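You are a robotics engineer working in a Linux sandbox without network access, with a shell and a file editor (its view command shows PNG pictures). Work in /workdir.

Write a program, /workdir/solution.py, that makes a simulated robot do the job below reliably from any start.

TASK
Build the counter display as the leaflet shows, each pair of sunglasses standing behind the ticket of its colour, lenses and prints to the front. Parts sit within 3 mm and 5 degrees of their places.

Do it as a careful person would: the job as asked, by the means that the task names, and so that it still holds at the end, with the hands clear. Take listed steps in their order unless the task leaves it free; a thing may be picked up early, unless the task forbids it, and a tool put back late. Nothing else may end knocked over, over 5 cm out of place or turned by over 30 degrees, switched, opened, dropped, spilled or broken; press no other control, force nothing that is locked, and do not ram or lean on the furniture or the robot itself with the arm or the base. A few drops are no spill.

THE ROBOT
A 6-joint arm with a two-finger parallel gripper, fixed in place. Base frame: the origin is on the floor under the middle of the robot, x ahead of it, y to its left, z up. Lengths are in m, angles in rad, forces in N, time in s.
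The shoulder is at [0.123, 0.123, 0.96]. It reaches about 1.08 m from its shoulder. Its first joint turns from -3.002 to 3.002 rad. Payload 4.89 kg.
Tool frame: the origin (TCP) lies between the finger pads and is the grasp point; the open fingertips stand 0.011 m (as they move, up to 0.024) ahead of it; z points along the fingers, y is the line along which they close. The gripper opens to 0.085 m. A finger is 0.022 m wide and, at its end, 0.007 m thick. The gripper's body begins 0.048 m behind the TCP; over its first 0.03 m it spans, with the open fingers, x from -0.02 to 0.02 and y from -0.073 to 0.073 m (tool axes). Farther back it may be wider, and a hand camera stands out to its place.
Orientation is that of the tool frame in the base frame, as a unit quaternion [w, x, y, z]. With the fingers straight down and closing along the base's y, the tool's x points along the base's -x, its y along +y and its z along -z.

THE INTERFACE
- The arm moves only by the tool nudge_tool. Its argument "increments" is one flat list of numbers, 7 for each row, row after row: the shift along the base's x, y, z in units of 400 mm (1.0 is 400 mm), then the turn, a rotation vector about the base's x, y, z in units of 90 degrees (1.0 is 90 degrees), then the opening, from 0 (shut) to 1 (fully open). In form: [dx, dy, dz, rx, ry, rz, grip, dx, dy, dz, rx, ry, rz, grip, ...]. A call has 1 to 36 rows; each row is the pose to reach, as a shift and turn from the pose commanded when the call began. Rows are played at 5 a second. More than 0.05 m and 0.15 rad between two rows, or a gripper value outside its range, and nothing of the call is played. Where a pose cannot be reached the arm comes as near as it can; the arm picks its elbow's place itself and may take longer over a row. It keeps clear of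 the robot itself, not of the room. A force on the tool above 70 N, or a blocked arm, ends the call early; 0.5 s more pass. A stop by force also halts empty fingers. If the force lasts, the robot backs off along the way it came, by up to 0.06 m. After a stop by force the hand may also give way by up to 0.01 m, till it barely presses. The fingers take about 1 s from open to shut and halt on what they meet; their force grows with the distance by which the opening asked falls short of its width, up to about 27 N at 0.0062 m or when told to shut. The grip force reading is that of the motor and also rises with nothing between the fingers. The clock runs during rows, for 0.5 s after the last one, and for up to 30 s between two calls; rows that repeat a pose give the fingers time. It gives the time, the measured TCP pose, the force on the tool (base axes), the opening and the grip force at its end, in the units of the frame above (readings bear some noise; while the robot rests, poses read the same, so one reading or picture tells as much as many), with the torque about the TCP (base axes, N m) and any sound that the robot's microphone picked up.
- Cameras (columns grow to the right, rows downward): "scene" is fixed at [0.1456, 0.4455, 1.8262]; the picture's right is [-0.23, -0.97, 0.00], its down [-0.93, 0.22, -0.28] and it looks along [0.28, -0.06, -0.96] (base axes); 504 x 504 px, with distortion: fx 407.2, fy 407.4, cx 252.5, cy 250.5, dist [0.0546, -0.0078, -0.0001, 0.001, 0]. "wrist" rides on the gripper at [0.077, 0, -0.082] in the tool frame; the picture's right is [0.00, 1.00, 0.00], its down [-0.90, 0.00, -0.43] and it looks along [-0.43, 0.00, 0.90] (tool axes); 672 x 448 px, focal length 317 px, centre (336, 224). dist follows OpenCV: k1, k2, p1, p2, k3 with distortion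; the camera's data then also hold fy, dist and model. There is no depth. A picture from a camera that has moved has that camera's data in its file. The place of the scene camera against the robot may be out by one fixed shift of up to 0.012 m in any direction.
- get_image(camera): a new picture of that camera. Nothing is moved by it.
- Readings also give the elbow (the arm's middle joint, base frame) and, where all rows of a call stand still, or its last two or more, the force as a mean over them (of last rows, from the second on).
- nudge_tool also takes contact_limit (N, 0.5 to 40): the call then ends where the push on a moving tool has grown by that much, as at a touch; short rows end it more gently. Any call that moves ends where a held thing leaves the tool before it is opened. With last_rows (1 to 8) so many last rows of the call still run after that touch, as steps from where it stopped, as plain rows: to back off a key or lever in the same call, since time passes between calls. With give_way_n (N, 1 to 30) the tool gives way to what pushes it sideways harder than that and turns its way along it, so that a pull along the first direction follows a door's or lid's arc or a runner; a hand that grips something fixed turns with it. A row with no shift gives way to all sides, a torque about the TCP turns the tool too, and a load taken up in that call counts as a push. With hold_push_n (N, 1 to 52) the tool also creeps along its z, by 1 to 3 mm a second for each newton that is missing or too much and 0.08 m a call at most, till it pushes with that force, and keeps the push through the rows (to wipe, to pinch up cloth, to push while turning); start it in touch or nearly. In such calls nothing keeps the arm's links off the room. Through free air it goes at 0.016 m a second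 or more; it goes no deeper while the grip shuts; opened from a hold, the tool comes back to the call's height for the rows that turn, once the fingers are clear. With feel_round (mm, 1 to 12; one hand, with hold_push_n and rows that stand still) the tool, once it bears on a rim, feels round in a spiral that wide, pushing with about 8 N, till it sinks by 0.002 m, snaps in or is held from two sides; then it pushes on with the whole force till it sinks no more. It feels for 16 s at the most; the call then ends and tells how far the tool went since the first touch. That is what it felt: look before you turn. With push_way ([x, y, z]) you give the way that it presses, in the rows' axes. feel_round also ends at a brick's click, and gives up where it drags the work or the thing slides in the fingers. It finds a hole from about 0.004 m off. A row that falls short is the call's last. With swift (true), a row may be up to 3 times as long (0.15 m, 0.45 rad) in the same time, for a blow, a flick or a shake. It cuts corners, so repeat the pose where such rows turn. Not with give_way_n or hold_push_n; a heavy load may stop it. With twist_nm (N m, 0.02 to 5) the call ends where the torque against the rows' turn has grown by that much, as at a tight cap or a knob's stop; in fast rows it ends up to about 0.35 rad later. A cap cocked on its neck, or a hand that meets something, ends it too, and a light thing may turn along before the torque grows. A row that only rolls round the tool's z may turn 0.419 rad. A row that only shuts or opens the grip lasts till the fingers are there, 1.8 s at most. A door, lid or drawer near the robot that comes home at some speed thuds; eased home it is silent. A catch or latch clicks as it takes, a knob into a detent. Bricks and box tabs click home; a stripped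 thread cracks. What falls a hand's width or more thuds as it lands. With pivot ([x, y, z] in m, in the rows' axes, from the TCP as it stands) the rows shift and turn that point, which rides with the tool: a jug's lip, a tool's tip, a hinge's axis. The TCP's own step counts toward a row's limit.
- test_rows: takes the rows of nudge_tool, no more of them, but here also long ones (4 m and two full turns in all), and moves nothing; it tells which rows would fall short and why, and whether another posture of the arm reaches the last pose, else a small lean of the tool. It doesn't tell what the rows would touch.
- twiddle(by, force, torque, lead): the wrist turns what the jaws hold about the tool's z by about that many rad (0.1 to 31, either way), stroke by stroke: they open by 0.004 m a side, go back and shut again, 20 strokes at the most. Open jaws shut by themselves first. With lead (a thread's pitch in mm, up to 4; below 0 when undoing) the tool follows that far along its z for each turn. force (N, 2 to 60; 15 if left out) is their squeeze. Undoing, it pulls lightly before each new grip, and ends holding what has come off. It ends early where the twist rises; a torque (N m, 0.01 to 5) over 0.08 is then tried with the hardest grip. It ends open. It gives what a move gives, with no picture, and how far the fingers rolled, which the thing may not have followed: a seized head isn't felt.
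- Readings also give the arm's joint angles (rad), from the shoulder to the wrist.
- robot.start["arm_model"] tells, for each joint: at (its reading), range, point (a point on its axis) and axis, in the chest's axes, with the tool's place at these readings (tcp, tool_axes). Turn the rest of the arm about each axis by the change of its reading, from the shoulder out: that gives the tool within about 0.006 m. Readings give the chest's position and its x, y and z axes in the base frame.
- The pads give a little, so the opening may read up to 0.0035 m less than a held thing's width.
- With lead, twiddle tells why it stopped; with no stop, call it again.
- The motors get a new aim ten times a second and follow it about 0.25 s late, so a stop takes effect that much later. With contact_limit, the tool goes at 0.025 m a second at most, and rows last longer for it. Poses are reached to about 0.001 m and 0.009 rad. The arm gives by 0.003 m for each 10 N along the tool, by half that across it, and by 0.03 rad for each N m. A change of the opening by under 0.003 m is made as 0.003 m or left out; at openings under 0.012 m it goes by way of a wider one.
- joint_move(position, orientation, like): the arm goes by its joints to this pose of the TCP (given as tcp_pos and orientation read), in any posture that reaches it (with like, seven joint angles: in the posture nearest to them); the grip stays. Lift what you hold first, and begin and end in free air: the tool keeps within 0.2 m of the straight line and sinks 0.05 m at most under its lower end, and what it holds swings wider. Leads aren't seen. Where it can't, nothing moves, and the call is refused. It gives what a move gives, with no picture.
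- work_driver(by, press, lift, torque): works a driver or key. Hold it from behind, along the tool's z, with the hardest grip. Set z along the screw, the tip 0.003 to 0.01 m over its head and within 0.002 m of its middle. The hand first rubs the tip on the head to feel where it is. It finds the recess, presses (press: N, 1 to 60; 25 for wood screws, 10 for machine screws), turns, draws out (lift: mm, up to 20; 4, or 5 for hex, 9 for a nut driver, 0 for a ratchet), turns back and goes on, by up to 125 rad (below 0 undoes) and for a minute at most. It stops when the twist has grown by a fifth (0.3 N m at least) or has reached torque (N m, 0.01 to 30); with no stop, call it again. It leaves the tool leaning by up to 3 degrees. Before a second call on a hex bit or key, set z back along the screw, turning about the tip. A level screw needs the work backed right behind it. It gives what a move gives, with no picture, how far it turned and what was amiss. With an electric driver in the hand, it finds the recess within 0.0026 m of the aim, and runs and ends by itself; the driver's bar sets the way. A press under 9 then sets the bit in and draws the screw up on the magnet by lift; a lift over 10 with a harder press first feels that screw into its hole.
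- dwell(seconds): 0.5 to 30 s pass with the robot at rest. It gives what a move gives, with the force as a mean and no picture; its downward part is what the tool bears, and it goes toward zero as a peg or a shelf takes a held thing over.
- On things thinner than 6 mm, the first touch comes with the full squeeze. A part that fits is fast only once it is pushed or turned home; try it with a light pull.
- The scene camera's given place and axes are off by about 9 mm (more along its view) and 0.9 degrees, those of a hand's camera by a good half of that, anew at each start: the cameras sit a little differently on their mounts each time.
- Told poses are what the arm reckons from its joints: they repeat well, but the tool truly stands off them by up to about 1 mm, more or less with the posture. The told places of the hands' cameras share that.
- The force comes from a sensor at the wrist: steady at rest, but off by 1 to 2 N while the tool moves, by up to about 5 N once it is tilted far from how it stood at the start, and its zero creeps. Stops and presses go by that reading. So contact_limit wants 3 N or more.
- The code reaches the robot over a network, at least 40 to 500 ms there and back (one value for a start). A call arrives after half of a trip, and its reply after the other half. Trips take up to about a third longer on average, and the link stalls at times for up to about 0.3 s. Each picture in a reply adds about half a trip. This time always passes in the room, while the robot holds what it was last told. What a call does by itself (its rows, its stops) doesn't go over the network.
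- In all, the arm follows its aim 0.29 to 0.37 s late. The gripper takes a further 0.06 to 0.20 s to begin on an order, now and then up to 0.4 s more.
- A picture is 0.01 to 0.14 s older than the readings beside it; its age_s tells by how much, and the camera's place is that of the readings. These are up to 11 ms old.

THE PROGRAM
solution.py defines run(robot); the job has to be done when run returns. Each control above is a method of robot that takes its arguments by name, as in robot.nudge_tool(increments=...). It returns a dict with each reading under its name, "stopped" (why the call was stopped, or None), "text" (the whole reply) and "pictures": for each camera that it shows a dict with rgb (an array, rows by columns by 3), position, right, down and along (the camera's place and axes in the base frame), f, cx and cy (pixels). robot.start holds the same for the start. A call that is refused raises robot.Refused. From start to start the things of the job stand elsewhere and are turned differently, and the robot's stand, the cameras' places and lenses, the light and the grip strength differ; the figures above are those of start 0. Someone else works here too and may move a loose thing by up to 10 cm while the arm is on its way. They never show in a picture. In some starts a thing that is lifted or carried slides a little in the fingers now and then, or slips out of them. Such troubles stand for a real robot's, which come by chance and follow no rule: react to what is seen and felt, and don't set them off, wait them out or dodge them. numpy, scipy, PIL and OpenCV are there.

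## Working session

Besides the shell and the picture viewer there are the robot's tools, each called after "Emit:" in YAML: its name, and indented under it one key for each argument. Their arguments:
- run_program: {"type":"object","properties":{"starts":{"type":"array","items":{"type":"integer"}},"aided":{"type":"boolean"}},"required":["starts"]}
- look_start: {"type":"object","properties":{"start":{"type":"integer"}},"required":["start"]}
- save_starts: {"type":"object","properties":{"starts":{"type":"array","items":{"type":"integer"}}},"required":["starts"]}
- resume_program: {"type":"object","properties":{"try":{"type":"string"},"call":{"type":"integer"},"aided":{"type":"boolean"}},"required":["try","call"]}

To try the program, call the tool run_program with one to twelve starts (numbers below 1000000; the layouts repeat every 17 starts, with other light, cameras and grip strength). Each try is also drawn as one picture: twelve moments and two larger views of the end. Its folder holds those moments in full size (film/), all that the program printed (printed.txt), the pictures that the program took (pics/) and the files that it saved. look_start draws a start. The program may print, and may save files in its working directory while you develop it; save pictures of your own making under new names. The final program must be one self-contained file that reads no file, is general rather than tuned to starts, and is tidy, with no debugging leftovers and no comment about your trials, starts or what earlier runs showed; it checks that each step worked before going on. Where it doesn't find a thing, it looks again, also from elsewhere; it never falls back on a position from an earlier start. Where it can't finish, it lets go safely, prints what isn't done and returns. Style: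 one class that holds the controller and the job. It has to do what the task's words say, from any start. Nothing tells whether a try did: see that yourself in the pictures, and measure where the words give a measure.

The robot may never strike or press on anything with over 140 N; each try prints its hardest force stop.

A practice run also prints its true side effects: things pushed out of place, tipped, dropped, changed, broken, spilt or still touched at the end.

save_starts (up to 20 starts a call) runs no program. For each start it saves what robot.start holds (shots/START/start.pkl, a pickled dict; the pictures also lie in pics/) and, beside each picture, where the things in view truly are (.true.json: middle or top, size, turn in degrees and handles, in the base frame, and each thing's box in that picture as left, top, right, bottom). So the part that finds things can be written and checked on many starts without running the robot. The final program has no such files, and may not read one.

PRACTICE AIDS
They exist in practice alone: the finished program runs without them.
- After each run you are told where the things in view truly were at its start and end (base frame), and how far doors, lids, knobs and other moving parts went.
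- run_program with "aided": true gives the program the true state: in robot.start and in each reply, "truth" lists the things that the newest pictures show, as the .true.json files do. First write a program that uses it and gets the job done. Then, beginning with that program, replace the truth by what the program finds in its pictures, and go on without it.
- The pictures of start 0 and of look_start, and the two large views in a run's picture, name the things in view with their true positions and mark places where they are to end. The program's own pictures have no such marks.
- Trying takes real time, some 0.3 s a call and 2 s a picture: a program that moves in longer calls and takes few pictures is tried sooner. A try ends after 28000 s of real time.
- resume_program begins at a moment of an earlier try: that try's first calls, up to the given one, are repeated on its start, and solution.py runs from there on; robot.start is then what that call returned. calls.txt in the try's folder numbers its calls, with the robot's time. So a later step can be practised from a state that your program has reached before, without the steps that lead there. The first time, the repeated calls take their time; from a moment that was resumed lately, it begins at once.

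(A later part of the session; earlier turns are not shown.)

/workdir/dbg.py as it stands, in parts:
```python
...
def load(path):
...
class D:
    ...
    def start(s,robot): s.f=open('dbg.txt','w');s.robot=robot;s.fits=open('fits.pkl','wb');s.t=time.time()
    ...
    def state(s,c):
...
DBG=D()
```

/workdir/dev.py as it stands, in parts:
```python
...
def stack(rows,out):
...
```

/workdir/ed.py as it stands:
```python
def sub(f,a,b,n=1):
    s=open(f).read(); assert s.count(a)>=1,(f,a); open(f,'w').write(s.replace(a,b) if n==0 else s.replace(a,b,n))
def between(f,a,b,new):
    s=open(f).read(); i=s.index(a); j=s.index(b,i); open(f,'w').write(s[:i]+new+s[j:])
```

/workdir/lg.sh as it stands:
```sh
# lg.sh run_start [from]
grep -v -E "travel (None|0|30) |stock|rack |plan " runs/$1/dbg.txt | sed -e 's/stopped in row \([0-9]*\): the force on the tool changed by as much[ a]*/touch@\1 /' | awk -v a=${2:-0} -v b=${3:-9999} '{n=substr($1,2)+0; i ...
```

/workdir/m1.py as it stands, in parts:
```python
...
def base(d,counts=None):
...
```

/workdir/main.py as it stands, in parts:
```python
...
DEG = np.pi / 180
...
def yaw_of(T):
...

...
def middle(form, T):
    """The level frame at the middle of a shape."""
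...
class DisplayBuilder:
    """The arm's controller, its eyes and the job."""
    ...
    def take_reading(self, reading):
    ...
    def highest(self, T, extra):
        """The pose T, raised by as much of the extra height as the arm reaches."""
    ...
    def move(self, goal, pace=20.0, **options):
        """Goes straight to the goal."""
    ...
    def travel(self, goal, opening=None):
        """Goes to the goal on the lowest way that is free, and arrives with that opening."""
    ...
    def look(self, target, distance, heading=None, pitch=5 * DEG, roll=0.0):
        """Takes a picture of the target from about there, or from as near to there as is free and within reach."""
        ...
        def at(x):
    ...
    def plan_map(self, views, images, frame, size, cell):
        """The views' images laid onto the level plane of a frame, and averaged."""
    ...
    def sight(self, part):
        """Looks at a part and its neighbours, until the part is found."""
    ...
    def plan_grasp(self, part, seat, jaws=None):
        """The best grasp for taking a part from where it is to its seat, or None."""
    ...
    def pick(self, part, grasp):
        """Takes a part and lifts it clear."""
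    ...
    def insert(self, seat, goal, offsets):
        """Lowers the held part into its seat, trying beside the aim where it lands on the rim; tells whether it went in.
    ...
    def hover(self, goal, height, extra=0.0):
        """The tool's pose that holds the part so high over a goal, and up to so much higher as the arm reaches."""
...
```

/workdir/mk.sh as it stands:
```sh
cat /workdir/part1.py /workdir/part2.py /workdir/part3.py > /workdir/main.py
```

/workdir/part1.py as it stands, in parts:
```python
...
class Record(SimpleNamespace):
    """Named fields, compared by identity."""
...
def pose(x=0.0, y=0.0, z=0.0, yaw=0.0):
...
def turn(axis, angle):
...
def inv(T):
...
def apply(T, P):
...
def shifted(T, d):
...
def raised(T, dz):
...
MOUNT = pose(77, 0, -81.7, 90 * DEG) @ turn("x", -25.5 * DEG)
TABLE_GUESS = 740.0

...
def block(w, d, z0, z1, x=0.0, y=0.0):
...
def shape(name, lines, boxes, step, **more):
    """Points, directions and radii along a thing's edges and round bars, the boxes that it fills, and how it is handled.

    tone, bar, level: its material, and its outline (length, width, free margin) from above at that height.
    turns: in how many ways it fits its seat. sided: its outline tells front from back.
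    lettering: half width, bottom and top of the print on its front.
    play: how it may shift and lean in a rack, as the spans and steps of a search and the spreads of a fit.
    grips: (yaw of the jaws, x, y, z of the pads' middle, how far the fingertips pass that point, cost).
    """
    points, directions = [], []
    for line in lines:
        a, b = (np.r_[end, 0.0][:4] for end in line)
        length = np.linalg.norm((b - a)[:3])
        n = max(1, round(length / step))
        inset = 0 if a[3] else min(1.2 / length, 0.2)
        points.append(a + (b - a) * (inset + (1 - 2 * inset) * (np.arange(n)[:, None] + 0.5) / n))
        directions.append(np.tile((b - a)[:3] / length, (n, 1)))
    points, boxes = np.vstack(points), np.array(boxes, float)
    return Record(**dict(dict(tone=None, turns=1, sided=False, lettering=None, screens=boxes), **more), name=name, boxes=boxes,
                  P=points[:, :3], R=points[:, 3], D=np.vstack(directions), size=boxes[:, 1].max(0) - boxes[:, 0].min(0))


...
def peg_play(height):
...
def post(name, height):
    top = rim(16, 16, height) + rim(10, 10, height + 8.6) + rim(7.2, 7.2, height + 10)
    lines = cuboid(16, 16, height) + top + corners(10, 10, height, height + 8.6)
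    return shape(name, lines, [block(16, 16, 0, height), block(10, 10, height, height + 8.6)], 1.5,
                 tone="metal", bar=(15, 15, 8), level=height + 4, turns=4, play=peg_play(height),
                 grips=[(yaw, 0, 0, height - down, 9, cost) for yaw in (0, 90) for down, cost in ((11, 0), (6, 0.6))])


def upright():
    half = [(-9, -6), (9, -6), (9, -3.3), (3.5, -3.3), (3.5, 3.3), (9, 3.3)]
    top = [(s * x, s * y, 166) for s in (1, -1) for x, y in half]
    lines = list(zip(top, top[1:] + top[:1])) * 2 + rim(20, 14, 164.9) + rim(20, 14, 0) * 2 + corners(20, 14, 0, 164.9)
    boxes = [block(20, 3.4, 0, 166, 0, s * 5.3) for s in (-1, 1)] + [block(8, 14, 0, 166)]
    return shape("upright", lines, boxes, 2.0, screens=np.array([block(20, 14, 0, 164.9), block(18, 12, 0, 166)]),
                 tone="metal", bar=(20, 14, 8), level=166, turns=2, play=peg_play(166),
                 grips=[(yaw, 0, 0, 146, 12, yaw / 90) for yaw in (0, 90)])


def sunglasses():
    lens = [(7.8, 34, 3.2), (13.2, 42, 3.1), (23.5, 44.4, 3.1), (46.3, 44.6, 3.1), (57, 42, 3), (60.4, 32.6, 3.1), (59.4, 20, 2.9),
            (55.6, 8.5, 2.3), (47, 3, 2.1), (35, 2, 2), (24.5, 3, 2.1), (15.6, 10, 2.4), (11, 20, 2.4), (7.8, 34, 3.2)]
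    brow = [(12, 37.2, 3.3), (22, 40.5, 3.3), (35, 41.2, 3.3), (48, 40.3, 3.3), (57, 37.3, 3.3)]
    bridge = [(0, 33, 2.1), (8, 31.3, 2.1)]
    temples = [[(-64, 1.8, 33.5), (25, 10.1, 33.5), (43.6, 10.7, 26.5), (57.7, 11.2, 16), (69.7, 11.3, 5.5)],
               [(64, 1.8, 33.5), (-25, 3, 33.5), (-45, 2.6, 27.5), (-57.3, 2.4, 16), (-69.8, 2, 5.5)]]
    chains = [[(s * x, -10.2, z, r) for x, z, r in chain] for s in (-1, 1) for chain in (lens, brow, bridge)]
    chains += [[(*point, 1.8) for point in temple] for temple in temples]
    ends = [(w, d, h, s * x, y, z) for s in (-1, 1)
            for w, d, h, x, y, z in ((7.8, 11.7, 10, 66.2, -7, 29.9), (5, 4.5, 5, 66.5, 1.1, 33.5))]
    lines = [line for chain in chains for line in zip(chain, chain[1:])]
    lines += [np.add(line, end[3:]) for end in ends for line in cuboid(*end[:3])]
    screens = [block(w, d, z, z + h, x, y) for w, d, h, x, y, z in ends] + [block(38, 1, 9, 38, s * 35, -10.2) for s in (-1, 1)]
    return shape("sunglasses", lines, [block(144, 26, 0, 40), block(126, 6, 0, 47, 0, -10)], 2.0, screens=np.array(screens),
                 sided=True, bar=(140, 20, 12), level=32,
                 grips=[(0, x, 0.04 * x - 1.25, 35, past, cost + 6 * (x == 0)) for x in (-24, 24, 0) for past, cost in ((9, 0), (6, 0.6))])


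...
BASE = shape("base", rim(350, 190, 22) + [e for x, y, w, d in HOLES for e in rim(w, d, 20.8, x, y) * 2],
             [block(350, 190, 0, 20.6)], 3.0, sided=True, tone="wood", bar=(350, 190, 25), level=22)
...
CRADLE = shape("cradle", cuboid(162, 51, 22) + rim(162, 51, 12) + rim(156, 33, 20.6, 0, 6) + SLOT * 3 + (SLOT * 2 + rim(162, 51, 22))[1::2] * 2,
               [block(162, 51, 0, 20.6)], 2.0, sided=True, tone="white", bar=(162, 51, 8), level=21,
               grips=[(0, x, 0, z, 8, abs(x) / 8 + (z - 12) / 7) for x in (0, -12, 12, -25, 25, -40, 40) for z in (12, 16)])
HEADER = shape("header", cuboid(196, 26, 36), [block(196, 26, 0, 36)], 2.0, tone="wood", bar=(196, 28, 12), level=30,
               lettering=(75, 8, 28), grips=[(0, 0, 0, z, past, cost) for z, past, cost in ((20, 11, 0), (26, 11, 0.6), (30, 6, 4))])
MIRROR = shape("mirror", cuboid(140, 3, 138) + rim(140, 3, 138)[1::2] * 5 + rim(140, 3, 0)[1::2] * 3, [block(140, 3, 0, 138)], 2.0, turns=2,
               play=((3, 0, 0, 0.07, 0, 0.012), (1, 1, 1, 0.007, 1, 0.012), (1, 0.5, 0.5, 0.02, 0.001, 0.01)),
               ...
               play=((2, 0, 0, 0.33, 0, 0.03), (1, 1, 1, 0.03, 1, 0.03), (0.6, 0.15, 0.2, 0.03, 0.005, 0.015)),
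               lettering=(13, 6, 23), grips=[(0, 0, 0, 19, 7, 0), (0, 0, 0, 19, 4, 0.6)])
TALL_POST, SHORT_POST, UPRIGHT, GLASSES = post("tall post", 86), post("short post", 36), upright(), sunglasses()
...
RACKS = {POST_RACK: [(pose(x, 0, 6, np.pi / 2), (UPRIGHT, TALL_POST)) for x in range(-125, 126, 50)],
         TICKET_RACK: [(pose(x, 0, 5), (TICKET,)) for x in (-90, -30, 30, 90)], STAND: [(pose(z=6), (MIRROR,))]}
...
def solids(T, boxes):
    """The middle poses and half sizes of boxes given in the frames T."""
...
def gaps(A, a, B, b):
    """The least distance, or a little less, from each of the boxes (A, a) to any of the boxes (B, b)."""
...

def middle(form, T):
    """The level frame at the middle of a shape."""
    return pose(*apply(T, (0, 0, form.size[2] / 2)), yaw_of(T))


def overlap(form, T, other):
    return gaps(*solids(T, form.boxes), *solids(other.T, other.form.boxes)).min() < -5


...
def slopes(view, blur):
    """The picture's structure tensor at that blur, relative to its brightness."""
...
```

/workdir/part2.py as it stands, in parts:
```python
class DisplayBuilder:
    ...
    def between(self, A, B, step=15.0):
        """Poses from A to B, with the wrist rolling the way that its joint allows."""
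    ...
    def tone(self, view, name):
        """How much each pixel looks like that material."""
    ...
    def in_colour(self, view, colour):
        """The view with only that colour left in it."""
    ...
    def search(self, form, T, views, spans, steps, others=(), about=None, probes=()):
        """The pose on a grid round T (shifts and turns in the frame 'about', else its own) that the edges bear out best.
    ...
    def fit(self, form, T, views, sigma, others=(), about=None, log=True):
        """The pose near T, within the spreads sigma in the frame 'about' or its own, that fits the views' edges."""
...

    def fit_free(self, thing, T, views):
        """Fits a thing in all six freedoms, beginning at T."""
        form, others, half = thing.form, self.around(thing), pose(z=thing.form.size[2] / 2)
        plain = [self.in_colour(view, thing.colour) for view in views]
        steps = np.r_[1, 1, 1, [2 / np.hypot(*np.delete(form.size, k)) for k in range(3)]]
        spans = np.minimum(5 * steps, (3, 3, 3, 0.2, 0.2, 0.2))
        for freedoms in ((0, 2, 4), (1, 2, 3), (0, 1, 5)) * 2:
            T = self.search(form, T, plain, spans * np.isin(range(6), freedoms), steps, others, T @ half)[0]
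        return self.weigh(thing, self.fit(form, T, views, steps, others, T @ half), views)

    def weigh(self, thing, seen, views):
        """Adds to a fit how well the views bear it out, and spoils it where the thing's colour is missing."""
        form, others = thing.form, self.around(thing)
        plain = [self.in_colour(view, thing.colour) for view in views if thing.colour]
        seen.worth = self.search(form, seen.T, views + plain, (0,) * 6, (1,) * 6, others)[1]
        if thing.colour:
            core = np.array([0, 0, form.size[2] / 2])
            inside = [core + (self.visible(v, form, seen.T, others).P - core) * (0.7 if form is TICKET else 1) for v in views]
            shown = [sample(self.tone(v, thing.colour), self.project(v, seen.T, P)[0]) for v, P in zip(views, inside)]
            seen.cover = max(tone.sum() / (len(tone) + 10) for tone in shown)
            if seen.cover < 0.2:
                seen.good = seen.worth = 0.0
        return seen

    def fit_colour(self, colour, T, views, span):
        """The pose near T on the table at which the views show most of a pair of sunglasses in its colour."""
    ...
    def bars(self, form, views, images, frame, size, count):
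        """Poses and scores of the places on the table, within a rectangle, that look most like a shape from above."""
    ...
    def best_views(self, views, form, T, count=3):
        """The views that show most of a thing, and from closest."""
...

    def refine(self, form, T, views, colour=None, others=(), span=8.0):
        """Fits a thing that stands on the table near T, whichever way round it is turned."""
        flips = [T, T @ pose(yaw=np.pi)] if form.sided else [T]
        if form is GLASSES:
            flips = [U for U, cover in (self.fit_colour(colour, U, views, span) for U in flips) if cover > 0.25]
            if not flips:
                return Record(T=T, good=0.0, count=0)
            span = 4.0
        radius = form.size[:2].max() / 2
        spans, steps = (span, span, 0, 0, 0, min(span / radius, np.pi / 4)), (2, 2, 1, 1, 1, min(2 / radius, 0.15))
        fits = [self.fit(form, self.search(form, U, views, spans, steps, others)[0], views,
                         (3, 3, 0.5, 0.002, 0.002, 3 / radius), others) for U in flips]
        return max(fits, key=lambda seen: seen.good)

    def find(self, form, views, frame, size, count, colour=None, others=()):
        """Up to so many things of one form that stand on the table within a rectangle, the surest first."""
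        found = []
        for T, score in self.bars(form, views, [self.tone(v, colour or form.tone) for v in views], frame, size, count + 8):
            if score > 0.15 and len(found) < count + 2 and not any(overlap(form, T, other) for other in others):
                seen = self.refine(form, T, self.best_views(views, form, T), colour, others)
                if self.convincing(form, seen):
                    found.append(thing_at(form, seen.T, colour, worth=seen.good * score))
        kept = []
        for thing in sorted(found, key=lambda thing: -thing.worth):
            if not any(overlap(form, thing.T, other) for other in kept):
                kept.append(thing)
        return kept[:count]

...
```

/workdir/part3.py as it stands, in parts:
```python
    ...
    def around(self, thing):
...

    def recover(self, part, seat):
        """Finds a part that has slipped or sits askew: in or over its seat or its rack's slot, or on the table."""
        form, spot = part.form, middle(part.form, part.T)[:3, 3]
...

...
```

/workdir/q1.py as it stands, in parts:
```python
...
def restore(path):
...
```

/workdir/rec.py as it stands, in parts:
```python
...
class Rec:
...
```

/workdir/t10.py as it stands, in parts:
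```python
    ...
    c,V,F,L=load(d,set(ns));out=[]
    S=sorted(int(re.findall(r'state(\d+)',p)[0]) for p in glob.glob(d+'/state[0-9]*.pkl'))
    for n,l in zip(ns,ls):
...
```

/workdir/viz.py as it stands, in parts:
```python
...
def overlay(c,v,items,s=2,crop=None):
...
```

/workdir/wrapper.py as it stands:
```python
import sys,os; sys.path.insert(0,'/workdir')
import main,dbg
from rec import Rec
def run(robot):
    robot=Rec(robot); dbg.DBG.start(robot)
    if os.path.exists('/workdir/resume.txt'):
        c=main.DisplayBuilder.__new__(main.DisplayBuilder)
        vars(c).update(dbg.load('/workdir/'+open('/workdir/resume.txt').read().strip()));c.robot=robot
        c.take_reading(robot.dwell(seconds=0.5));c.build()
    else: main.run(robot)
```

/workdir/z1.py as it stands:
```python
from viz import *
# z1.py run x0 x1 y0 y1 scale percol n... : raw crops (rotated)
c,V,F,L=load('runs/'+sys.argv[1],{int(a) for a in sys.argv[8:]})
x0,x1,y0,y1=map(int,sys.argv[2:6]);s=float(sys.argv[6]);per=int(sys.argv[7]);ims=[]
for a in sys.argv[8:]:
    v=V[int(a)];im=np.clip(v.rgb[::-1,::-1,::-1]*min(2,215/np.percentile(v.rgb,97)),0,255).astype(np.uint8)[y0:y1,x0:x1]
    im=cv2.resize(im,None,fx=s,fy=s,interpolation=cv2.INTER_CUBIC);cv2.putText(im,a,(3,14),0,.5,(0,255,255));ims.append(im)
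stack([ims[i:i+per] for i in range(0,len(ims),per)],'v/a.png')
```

```bash
cd /workdir && cat rec.py; ls runs/022_start66/state*|head -3; cat > stage.py <<'E'
# practice only: lets chosen parts fall on their way, to test the recovery
import numpy as np,main,dbg
def install(c,robot,want,seed=0):
    rng=np.random.default_rng(seed);raw=robot.nudge_tool;travel=c.travel;st=dict(armed=False,done=set())
    def nudge(increments,**k):
        if not st['armed']: return raw(increments=increments,**k)
        st['armed']=False
        rows=np.reshape(increments,(-1,7)).copy();n=int(rng.integers(2,max(3,min(len(rows)-1,13))))
        rows=rows[:n+3];rows[n:,6]=(c.held.width+10)/85
        raw(increments=rows.ravel().tolist())
        r=dict(raw(increments=[0.0]*21));r['stopped']='stopped in row %d: the held thing left the tool (staged)'%n
        return r
    def trav(goal,opening=None):
        p=c.held
        if p and id(p) not in st['done'] and want(p):
            st['done'].add(id(p));st['armed']=True
        return travel(goal,opening)
    robot.nudge_tool=nudge;main.DisplayBuilder.travel=lambda self,g,o=None:trav(g,o)
E
cat > solution.py <<'E'
import sys,os; sys.path.insert(0,'/workdir')
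import main,dbg,stage
from main import *
from rec import Rec
def run(robot):
    robot=Rec(robot); dbg.DBG.start(robot)
    c=main.DisplayBuilder.__new__(main.DisplayBuilder)
    vars(c).update(dbg.load('/workdir/runs/022_start66/state35.pkl'));c.robot=robot
    c.take_reading(robot.dwell(seconds=0.5))
    stage.install(c,robot,lambda p:True)
    for i in (17,12,16,4,13,0,6,18,14,8,19,15,5,1,3,9):
        seat=c.seats[i]
        try:
            parts=[t for t in c.things if t.form is seat.form and t.colour==seat.colour]
            part=parts[0];c.sight(part);grasp=c.plan_grasp(part,seat)
            if not grasp: continue
            part.origin=part.T;c.pick(part,grasp);c.travel(c.hover(c.base.T@seat.at@grasp.turn,seat.depth+8,20))
        except Setback as s:
            DBG('=====',s,part.colour);DBG.state(c)
            if c.held: return
            c.things.remove(part);spot=middle(part.form,part.T)[:3,3];spot[2]=c.table+15
            c.move(c.highest(c.tool,25))
            for d,p,r in ((330,5,0),(280,15,25),(280,15,-25)): c.look(spot,d,None,p*DEG,r*DEG);DBG('view')
E
```

```text
import pickle,sys
class Rec:
    def __init__(s,robot): s._r=robot; s.start=robot.start; s.Refused=robot.Refused; s.f=open('log.pkl','wb'); pickle.dump(('start',{},robot.start),s.f); s.n=0
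    def __getattr__(s,name):
        def call(**kw):
            r=getattr(s._r,name)(**kw); s.n+=1; pickle.dump((name,kw,r),s.f); s.f.flush(); return r
        return call
def read(d):
    f=open(d+'/log.pkl','rb');out=[]
    while True:
        try: out.append(pickle.load(f))
        except EOFError: return out
runs/022_start66/state.pkl
runs/022_start66/state117.pkl
runs/022_start66/state144.pkl
```

```bash
cd /workdir && ls runs/022_start66/state*.pkl | sed 's/.*state//;s/.pkl//' | sort -n | head -4 | tr '\n' ' '; sh lg.sh 022_start66 30 40 | head
```

```text
 47 70 92 
```

```bash
cd /workdir && sed -i 's/state35.pkl/state47.pkl/' solution.py && sh lg.sh 022_start66 40 49 | head -5
```

```text
#47 spare 76.8
#47 ===== upright None [-75.0 74.0 6.00]
#49 grasp 3.37 [0.00 0.00 158.3] 0.00 42.0
```

Emit:
resume_program:
  try: "022_start66"
  call: 47
  aided: true

```text
start 66: the program ran to its end; ended at 666 s after 290 calls; force stops 0; side effects: none; picture: runs/023_start66/film.png
truly, at the start (base frame, m): display base middle [0.45, 0.611, 0.751], turned -46.0 degrees; short post middle [0.822, 0.219, 0.763], turned -115.0 degrees; display cradle middle [0.081, 0.673, 0.751], turned -43.0 degrees; blue ticket middle [0.3, 0.418, 0.757], turned -48.0 degrees; blue sunglasses middle [0.577, 0.363, 0.764], turned -41.0 degrees; short post middle [0.483, 0.387, 0.763], turned -14.0 degrees; display cradle middle [0.128, 0.738, 0.751], turned -44.0 degrees; yellow ticket middle [0.26, 0.463, 0.757], turned -48.0 degrees; yellow sunglasses middle [0.676, 0.391, 0.764], turned -53.0 degrees; tall post middle [0.687, 0.229, 0.794], turned -47.0 degrees; display cradle middle [0.203, 0.784, 0.751], turned -52.0 degrees; pink ticket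 middle [0.22, 0.508, 0.757], turned -48.0 degrees; pink sunglasses middle [0.528, 0.238, 0.764], turned -37.0 degrees; tall post middle [0.723, 0.263, 0.794], turned -47.0 degrees; display cradle middle [0.322, 0.974, 0.751], turned -133.0 degrees; green ticket middle [0.34, 0.374, 0.757], turned -48.0 degrees
truly, at the end (base frame, m): display base middle [0.45, 0.611, 0.751], turned -46.0 degrees; short post middle [0.81, 0.193, 0.748], turned 65.0 degrees; display cradle middle [0.081, 0.673, 0.751], turned -43.0 degrees; blue ticket middle [0.292, 0.458, 0.75], turned -50.0 degrees; blue sunglasses middle [0.49, 0.481, 0.798], turned -76.0 degrees; short post middle [0.483, 0.387, 0.763], turned -14.0 degrees; display cradle middle [0.389, 0.566, 0.786], turned -49.0 degrees; yellow ticket middle [0.274, 0.517, 0.741], turned 74.0 degrees; yellow sunglasses middle [0.453, 0.497, 0.775], turned -44.0 degrees; tall post middle [0.649, 0.291, 0.788], turned -51.0 degrees; display cradle middle [0.253, 0.786, 0.751], turned -52.0 degrees; pink ticket middle [0.22, 0.508, 0.757], turned -48.0 degrees; pink sunglasses middle [0.553, 0.281, 0.753], turned -30.0 degrees; tall post middle [0.652, 0.454, 0.748], turned -97.0 degrees; display cradle middle [0.322, 0.974, 0.751], turned -133.0 degrees; green ticket middle [0.361, 0.411, 0.741], turned -54.0 degrees
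```

```bash
cd /workdir && grep -E "=====" runs/023_start66/dbg.txt | cut -c1-80 | tr '\n' ';'; N=$(grep " view" runs/023_start66/dbg.txt | awk 'NR%3==2{print substr($1,2)}' | tr '\n' ' '); echo $N; python3 z1.py 023_start66 140 540 20 340 0.8 4 $N
```

```text
#13 ===== the sunglasses left the fingers yellow;#32 ===== the ticket left the fingers blue;#51 ===== the sunglasses left the fingers blue;#70 ===== the tall post left the fingers None;#89 ===== the ticket left the fingers yellow;#108 ===== the upright left the fingers None;#131 ===== the sunglasses left the fingers pink;#150 ===== the ticket left the fingers pink;#169 ===== the cradle left the fingers None;#188 ===== the sunglasses left the fingers green;#207 ===== the ticket left the fingers green;#226 ===== the tall post left the fingers None;#245 ===== the upright left the fingers None;#264 ===== the header left the fingers None;#283 ===== the cradle left the fingers None;18 37 56 75 94 113 136 155 174 193 212 231 250 269 288
```

View /workdir/v/a.png

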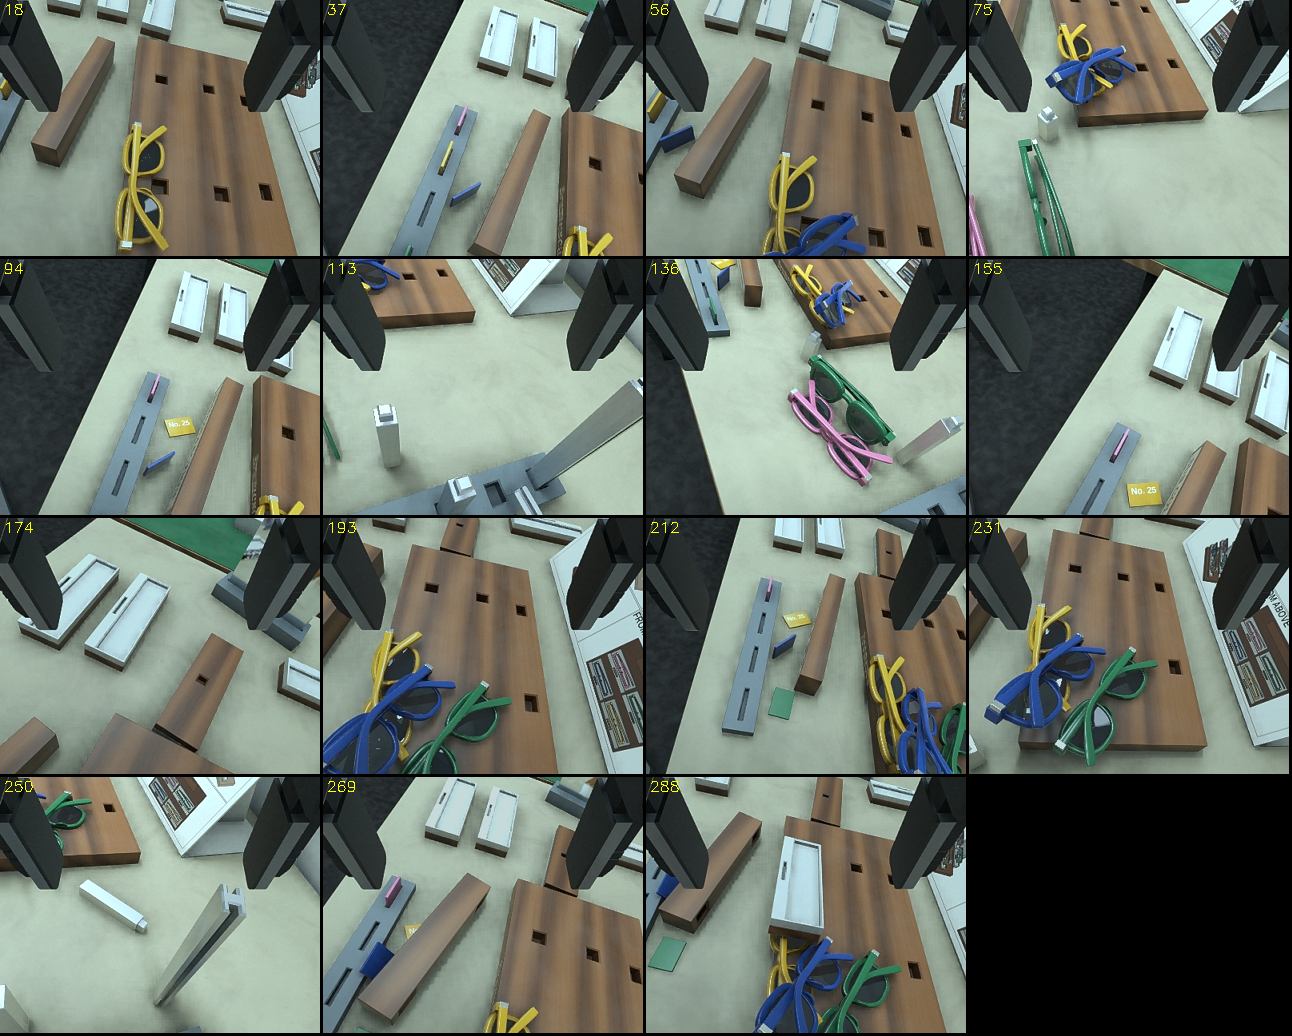

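```bash
cd /workdir && cp wrapper.py solution.py
cat > e6.py <<'E'
from ed import *
sub('part1.py','''    grips: (yaw of the jaws, x, y, z of the pads' middle, how far the fingertips pass that point, cost).
''','''    grips: (yaw of the jaws, x, y, z of the pads' middle, how far the fingertips pass that point, cost).
    falls: how it may lie after a fall. slants: the grips for that, with one corner of the fingertips
    (yaw of the jaws, z of that corner, how far it stays off the face beneath).
''')
sub('part1.py','lettering=None, screens=boxes)','lettering=None, screens=boxes, falls=(), slants=())')
sub('part1.py','''play=peg_play(height),
''','''play=peg_play(height), falls=[ON_SIDE],
                 slants=[(yaw, height - down, short) for yaw in (0, 90) for down in (5, 20) for short in (1.2, 5) if down < height / 2],
''')
sub('part1.py','''play=peg_play(166),
''','''play=peg_play(166), falls=[ON_SIDE, ON_SIDE @ turn("z", 90 * DEG)],
                 slants=[(yaw, z, 1.2) for yaw in (0, 90) for z in (120, 140, 160)],
''')
sub('part1.py','''sided=True, bar=(140, 20, 12), level=32,''','''sided=True, bar=(140, 20, 12), level=32, falls=[ON_FACE, inv(ON_FACE)],''')
sub('part1.py','''bar=(162, 51, 8), level=21,''','''bar=(162, 51, 8), level=21, falls=[ON_FACE @ ON_FACE, ON_FACE, inv(ON_FACE)],''')
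sub('part1.py','''bar=(196, 28, 12), level=30,''','''bar=(196, 28, 12), level=30, falls=[ON_FACE],''')
sub('part1.py','''               lettering=(13, 6, 23), grips''','''               falls=[ON_FACE], slants=[(90, 21, 0)], lettering=(13, 6, 23), grips''')
sub('part1.py','''[block(140, 3, 0, 138)], 2.0, turns=2,''','''[block(140, 3, 0, 138)], 2.0, turns=2, falls=[ON_FACE],''')
sub('part1.py','''TABLE_GUESS = 740.0''','''ON_SIDE, ON_FACE = turn("y", 90 * DEG), turn("x", 90 * DEG)
TABLE_GUESS = 740.0''')
between('part1.py','def middle(form, T):','def overlap','''def extent(form, T):
    """The lowest and the highest corner of the upright box round a shape at T."""
    P = apply(T, [corner for box in form.boxes for corner in itertools.product(*box.T)])
    return np.array([P.min(0), P.max(0)])


def middle(form, T):
    """The level frame at the middle of a shape, with its x along the longest side that shows from above."""
    along = T[:2, np.argmax(form.size * np.linalg.norm(T[:2, :3], axis=0) * (1.1, 1, 0.9))]
    return pose(*apply(T, (0, 0, form.size[2] / 2)), np.arctan2(along[1], along[0]))


def stands(T):
    return T[2, 2] > np.cos(25 * DEG)


''')
between('part2.py','    def refine(self','    def find(self','''    def refine(self, form, T, views, colour=None, others=(), span=8.0):
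        """Fits a thing that rests near T, whichever way round it is turned."""
        about = middle(form, T)
        flips = [T, about @ pose(yaw=np.pi) @ inv(about) @ T] if form.sided or not stands(T) else [T]
        if form is GLASSES:
            flips = [U for U, cover in (self.fit_colour(colour, U, views, span) for U in flips) if cover > 0.25]
            if not flips:
                return Record(T=T, good=0.0, count=0)
            span = 4.0
        radius = extent(form, inv(about) @ T)[1, 0]
        spans, steps = (span, span, 0, 0, 0, min(span / radius, np.pi / 4)), (2, 2, 1, 1, 1, min(2 / radius, 0.15))
        found = [self.search(form, U, views, spans, steps, others, middle(form, U))[0] for U in flips]
        return max((self.fit(form, U, views, (3, 3, 0.5, 0.002, 0.002, 3 / radius), others, middle(form, U)) for U in found),
                   key=lambda seen: seen.good)

''')
between('part2.py','    def fit_free(self','    def weigh','''    def fit_free(self, thing, T, views, scales=(1, 1)):
        """Fits a thing in all six freedoms, beginning at T with steps of so many mm."""
        form, others, half = thing.form, self.around(thing), pose(z=thing.form.size[2] / 2)
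        plain = [self.in_colour(view, thing.colour) for view in views]
        steps = np.r_[1, 1, 1, [2 / np.hypot(*np.delete(form.size, k)) for k in range(3)]]
        spans = np.minimum(5 * steps, (3, 3, 3, 0.2, 0.2, 0.2))
        for scale, freedoms in itertools.product(scales, ((0, 2, 4), (1, 2, 3), (0, 1, 5))):
            T = self.search(form, T, plain, scale * spans * np.isin(range(6), freedoms), scale * steps, others, T @ half)[0]
        return self.weigh(thing, self.fit(form, T, views, steps, others, T @ half), views)

''')
sub('part3.py','''    def recover(self, part, seat):''','''    def resting_places(self, part, views, frame):
        """Fits of a part wherever the views hint that it stands or lies round a frame, on the table or on another thing."""
        form, others, hints = part.form, self.around(part), []
        floors = [(self.table, None)] + [(extent(t.form, t.T)[1, 2] + 1.4 * (t.form in (BASE, CRADLE)), t) for t in others
                                         if t.form in (BASE, CRADLE, *RACKS)]
        toned = [self.tone(view, part.colour or form.tone) for view in views if part.colour or form.tone]
        smooth = [1 / (1 + np.sqrt(slopes(view, 1.0)[..., ::2].sum(2)) / 0.04) for view in views]
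        for R, height in itertools.product([np.eye(4), *form.falls], {round(z - self.table) for z, _ in floors}):
            low, high = extent(form, R)
            length, width, top = high - low
            looks = [(toned, form.bar, form.level) if stands(R) else (toned, (length, width, 10), 0.7 * top)] * bool(toned)
            looks += [(smooth, (length - 5, width - 5, 5), top)] * (form.tone in ("wood", "white") or not toned)
            for images, bar, level in looks:
                for T, score in self.bars(Record(bar=bar, level=level + height), views, images, frame, (440, 440), 3):
                    T = T @ pose(*-(low + high)[:2] / 2, height - low[2]) @ R
                    under = [z for z, t in floors if t is None or abs(z - self.table - height) < 1
                             and gaps(*solids(raised(T, -4), form.boxes), *solids(t.T, t.form.boxes)).min() < 0]
                    if score > 0.1 and abs(max(under) - self.table - height) < 1:
                        hints.append((score, T))
        fits = [self.weigh(part, self.refine(form, T, views, part.colour, others), views)
                for _, T in sorted(hints, key=lambda hint: -hint[0])[:24]]
        return sorted(fits, key=lambda seen: -seen.worth)

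    def recover(self, part, seat):''')
E
python3 e6.py && sh mk.sh && cat > t19.py <<'E'
from q1 import *
import time,re
d='runs/'+sys.argv[1];ims=[]
for n in map(int,sys.argv[2:]):
    c=restore(d+'/state%d.pkl'%n);part=[t for t in c.things if t.astray][0]
    ns=[n+3,n+5,n+7];_,V,F,L=load(d,set(ns));views=[V[k] for k in ns]
    spot=middle(part.form,part.T);back=middle(part.form,part.origin)[:3,3]-spot[:3,3]
    part.T=shifted(part.T,back*min(.5,70/np.linalg.norm(back[:2])));t0=time.time()
    fits=c.resting_places(part,views,middle(part.form,part.T));t1=time.time()
    free=sorted([c.fit_free(part,s.T,views,(3,2,1,1)) for s in fits[:3]],key=lambda s:-s.worth)
    f=lambda s:'%.2f/%.2f z%.0f up%s'%(s.good,s.worth,middle(part.form,s.T)[2,3]-740,s.T[2,:3].round(1))
    print(n,part.form.name,len(fits),'%.0fs %.0fs'%(t1-t0,time.time()-t1),' | '.join(map(f,fits[:3])),' FREE ',' | '.join(map(f,free[:1])))
    if fits:
        its=[(part.form,s.T,c.around(part)) for s in (fits[0],free[0])];v=c.best_views(views,part.form,fits[0].T)[-1]
        im=overlay(c,v,its,2,20);ims.append(cv2.resize(im,None,fx=min(300/im.shape[1],300/im.shape[0]),fy=min(300/im.shape[1],300/im.shape[0]),interpolation=cv2.INTER_AREA))
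stack([ims[i:i+5] for i in range(0,len(ims),5)],'v/a.png')
E
python3 t19.py 023_start66 13 32 51 70 89 108 131 150 169 188 207 226 245 264 283
```

```text
13 sunglasses 18 9s 2s 0.55/0.46 z35 up[-0.  1. -0.] | 0.52/0.44 z14 up[ 0. -1. -0.] | 0.43/0.43 z13 up[-0.  1.  0.]  FREE  0.57/0.45 z36 up[0. 1. 0.]
32 ticket 4 1s 1s 0.93/0.48 z12 up[ 0. -0.  1.] | 0.37/0.22 z1 up[0. 1. 0.] | 0.29/0.16 z13 up[ 0.  1. -0.]  FREE  0.97/0.49 z12 up[ 0. -0.  1.]
51 sunglasses 18 8s 2s 0.35/0.29 z45 up[ 0. -0.  1.] | 0.34/0.29 z23 up[ 0. -0.  1.] | 0.33/0.28 z45 up[-0. -0.  1.]  FREE  0.43/0.35 z41 up[ 0.2 -0.   1. ]
70 tall post 10 1s 0s 0.73/0.46 z47 up[-0. -0.  1.] | 0.36/0.28 z28 up[-1. -0.  0.] | 0.27/0.28 z28 up[-1. -0. -0.]  FREE  0.73/0.46 z47 up[-0. -0.  1.]
89 ticket 11 1s 1s 0.90/0.51 z1 up[ 0.  1. -0.] | 0.36/0.37 z12 up[-0. -0.  1.] | 0.42/0.31 z12 up[ 0. -0.  1.]  FREE  0.90/0.51 z1 up[ 0.  1. -0.]
108 upright 17 2s 0s 0.62/0.52 z10 up[-1. -0.  0.] | 0.56/0.51 z7 up[ 0.  1. -0.] | 0.47/0.43 z29 up[-1.  0.  0.]  FREE  0.64/0.62 z-1 up[-1.  -0.2  0.1]
131 sunglasses 9 4s 2s 0.56/0.39 z13 up[-0.  1.  0.] | 0.38/0.26 z12 up[-0. -1. -0.] | 0.33/0.25 z23 up[-0. -0.  1.]  FREE  0.52/0.38 z11 up[0.  1.  0.1]
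150 ticket 6 1s 1s 0.81/0.53 z11 up[-0.  0.  1.] | 0.63/0.50 z23 up[0. 0. 1.] | 0.38/0.24 z12 up[-0.  1. -0.]  FREE  0.87/0.58 z17 up[0. 0. 1.]
169 cradle 24 4s 1s 0.86/0.74 z10 up[-0.  0.  1.] | 0.78/0.71 z10 up[-0.  0.  1.] | 0.77/0.60 z11 up[ 0.  0. -1.]  FREE  1.00/0.76 z11 up[ 0.  0. -1.]
188 sunglasses 18 8s 2s 0.59/0.41 z35 up[ 0.  1. -0.] | 0.60/0.41 z13 up[-0. -1.  0.] | 0.52/0.38 z13 up[-0.  1. -0.]  FREE  0.65/0.42 z16 up[ 0.  -1.  -0.1]
207 ticket 11 2s 1s 0.83/0.57 z1 up[-0.  1.  0.] | 0.55/0.45 z12 up[-0.  0.  1.] | 0.48/0.37 z11 up[-0.  0.  1.]  FREE  0.83/0.58 z1 up[-0.  1.  0.]
226 tall post 8 1s 1s 0.69/0.54 z8 up[-1.  0. -0.] | 0.33/0.44 z8 up[-1.  0.  0.] | 0.50/0.40 z8 up[-1. -0.  0.]  FREE  0.75/0.58 z18 up[-0.7 -0.7  0. ]
245 upright 17 1s 0s 0.47/0.48 z7 up[ 0.  1. -0.] | 0.59/0.35 z7 up[-0.  1. -0.] | 0.59/0.33 z10 up[-1.  0.  0.]  FREE  0.59/0.51 z-6 up[0.2 1.  0.1]
264 header 22 2s 1s 0.64/0.56 z14 up[ 0.  1. -0.] | 0.51/0.42 z13 up[0. 1. 0.] | 0.31/0.32 z39 up[-0.  0.  1.]  FREE  0.83/0.60 z15 up[ 0.  1. -0.]
283 cradle 24 4s 1s 0.54/0.56 z32 up[ 0. -0. -1.] | 0.44/0.49 z31 up[ 0. -0.  1.] | 0.42/0.44 z25 up[-0. -1. -0.]  FREE  0.87/0.69 z46 up[ 0.2 -0.  -1. ]
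```

View /workdir/v/a.png

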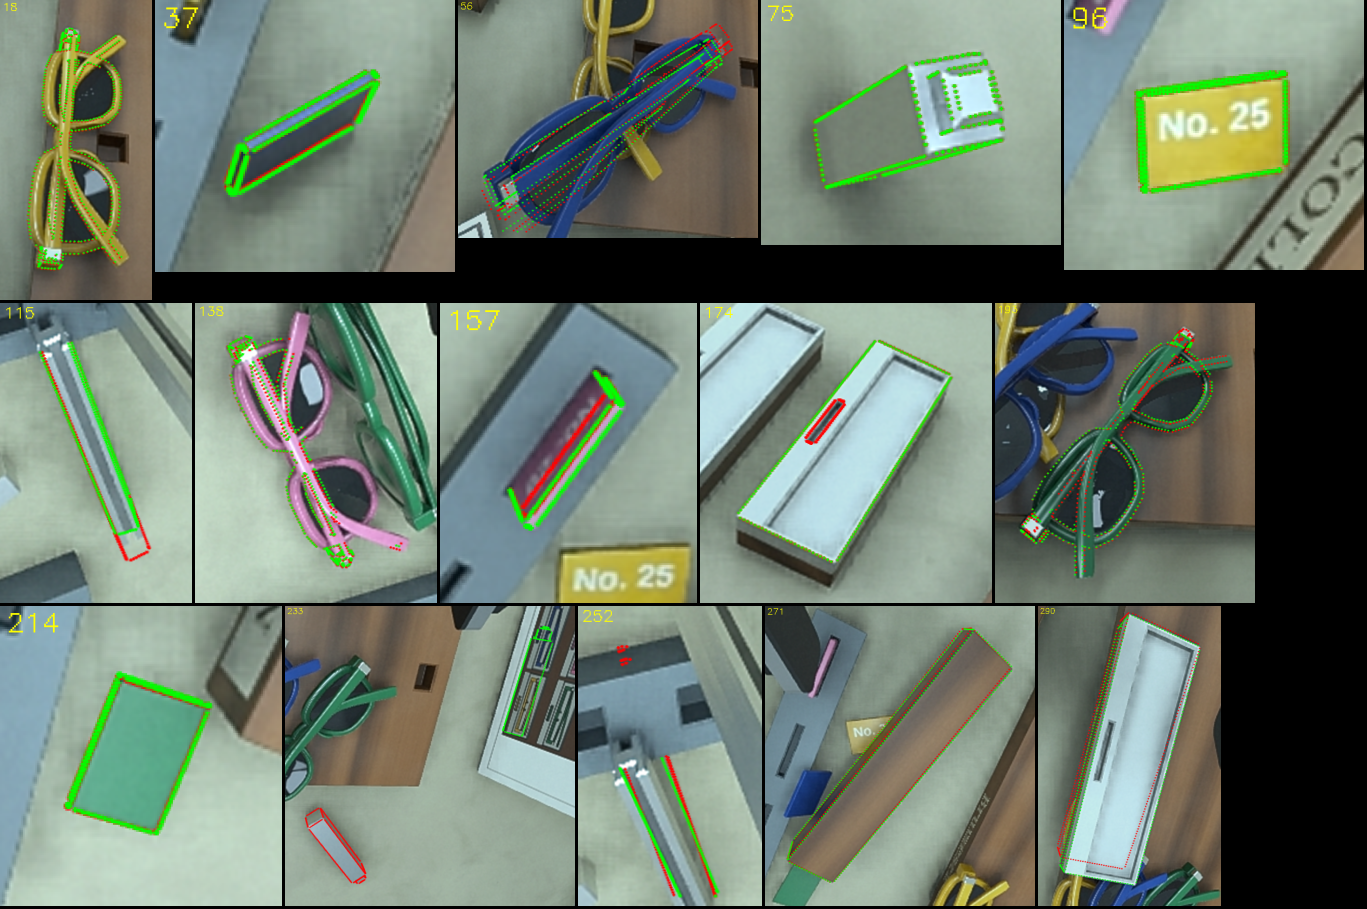

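```bash
cd /workdir && cat > t20.py <<'E'
from q1 import *
ims=[]
for d in sorted(glob.glob('runs/022_start*'))+['runs/019_start5%d'%k for k in (1,2,3,4,7)]:
    ns=sorted(int(s.split('state')[-1][:-4]) for s in glob.glob(d+'/state[0-9]*.pkl'));c=restore(d+'/state%d.pkl'%ns[0])
    if not hasattr(c,'bench'): continue
    _,V,F,L=load(d,set(range(ns[0]-16,ns[0]+1)));views=[v for v in V.values() if v.tool is not None]
    fr=pose(*c.bench.T[:2,3],c.table,yaw_of(c.bench.T))@pose(0,-150)
    im=np.stack([c.plan_map(views,[v.smooth[...,k].copy() for v in views],fr,(1500,520),4.0) for k in (2,1,0)],-1)
    im=np.clip(im[::-1],0,255).astype(np.uint8).copy();y=int((260-(c.bench.low[1]+150))/4);im[y,::4]=(0,0,255)
    r=apply(inv(c.bench.T),c.arm.root);cv2.putText(im,'%s %d %d'%(d[-2:],r[0],r[1]),(3,125),0,.45,(0,255,255));ims.append(im)
stack([ims[i:i+3] for i in range(0,len(ims),3)],'v/a.png')
E
python3 t20.py
```

```text
(no output)
```

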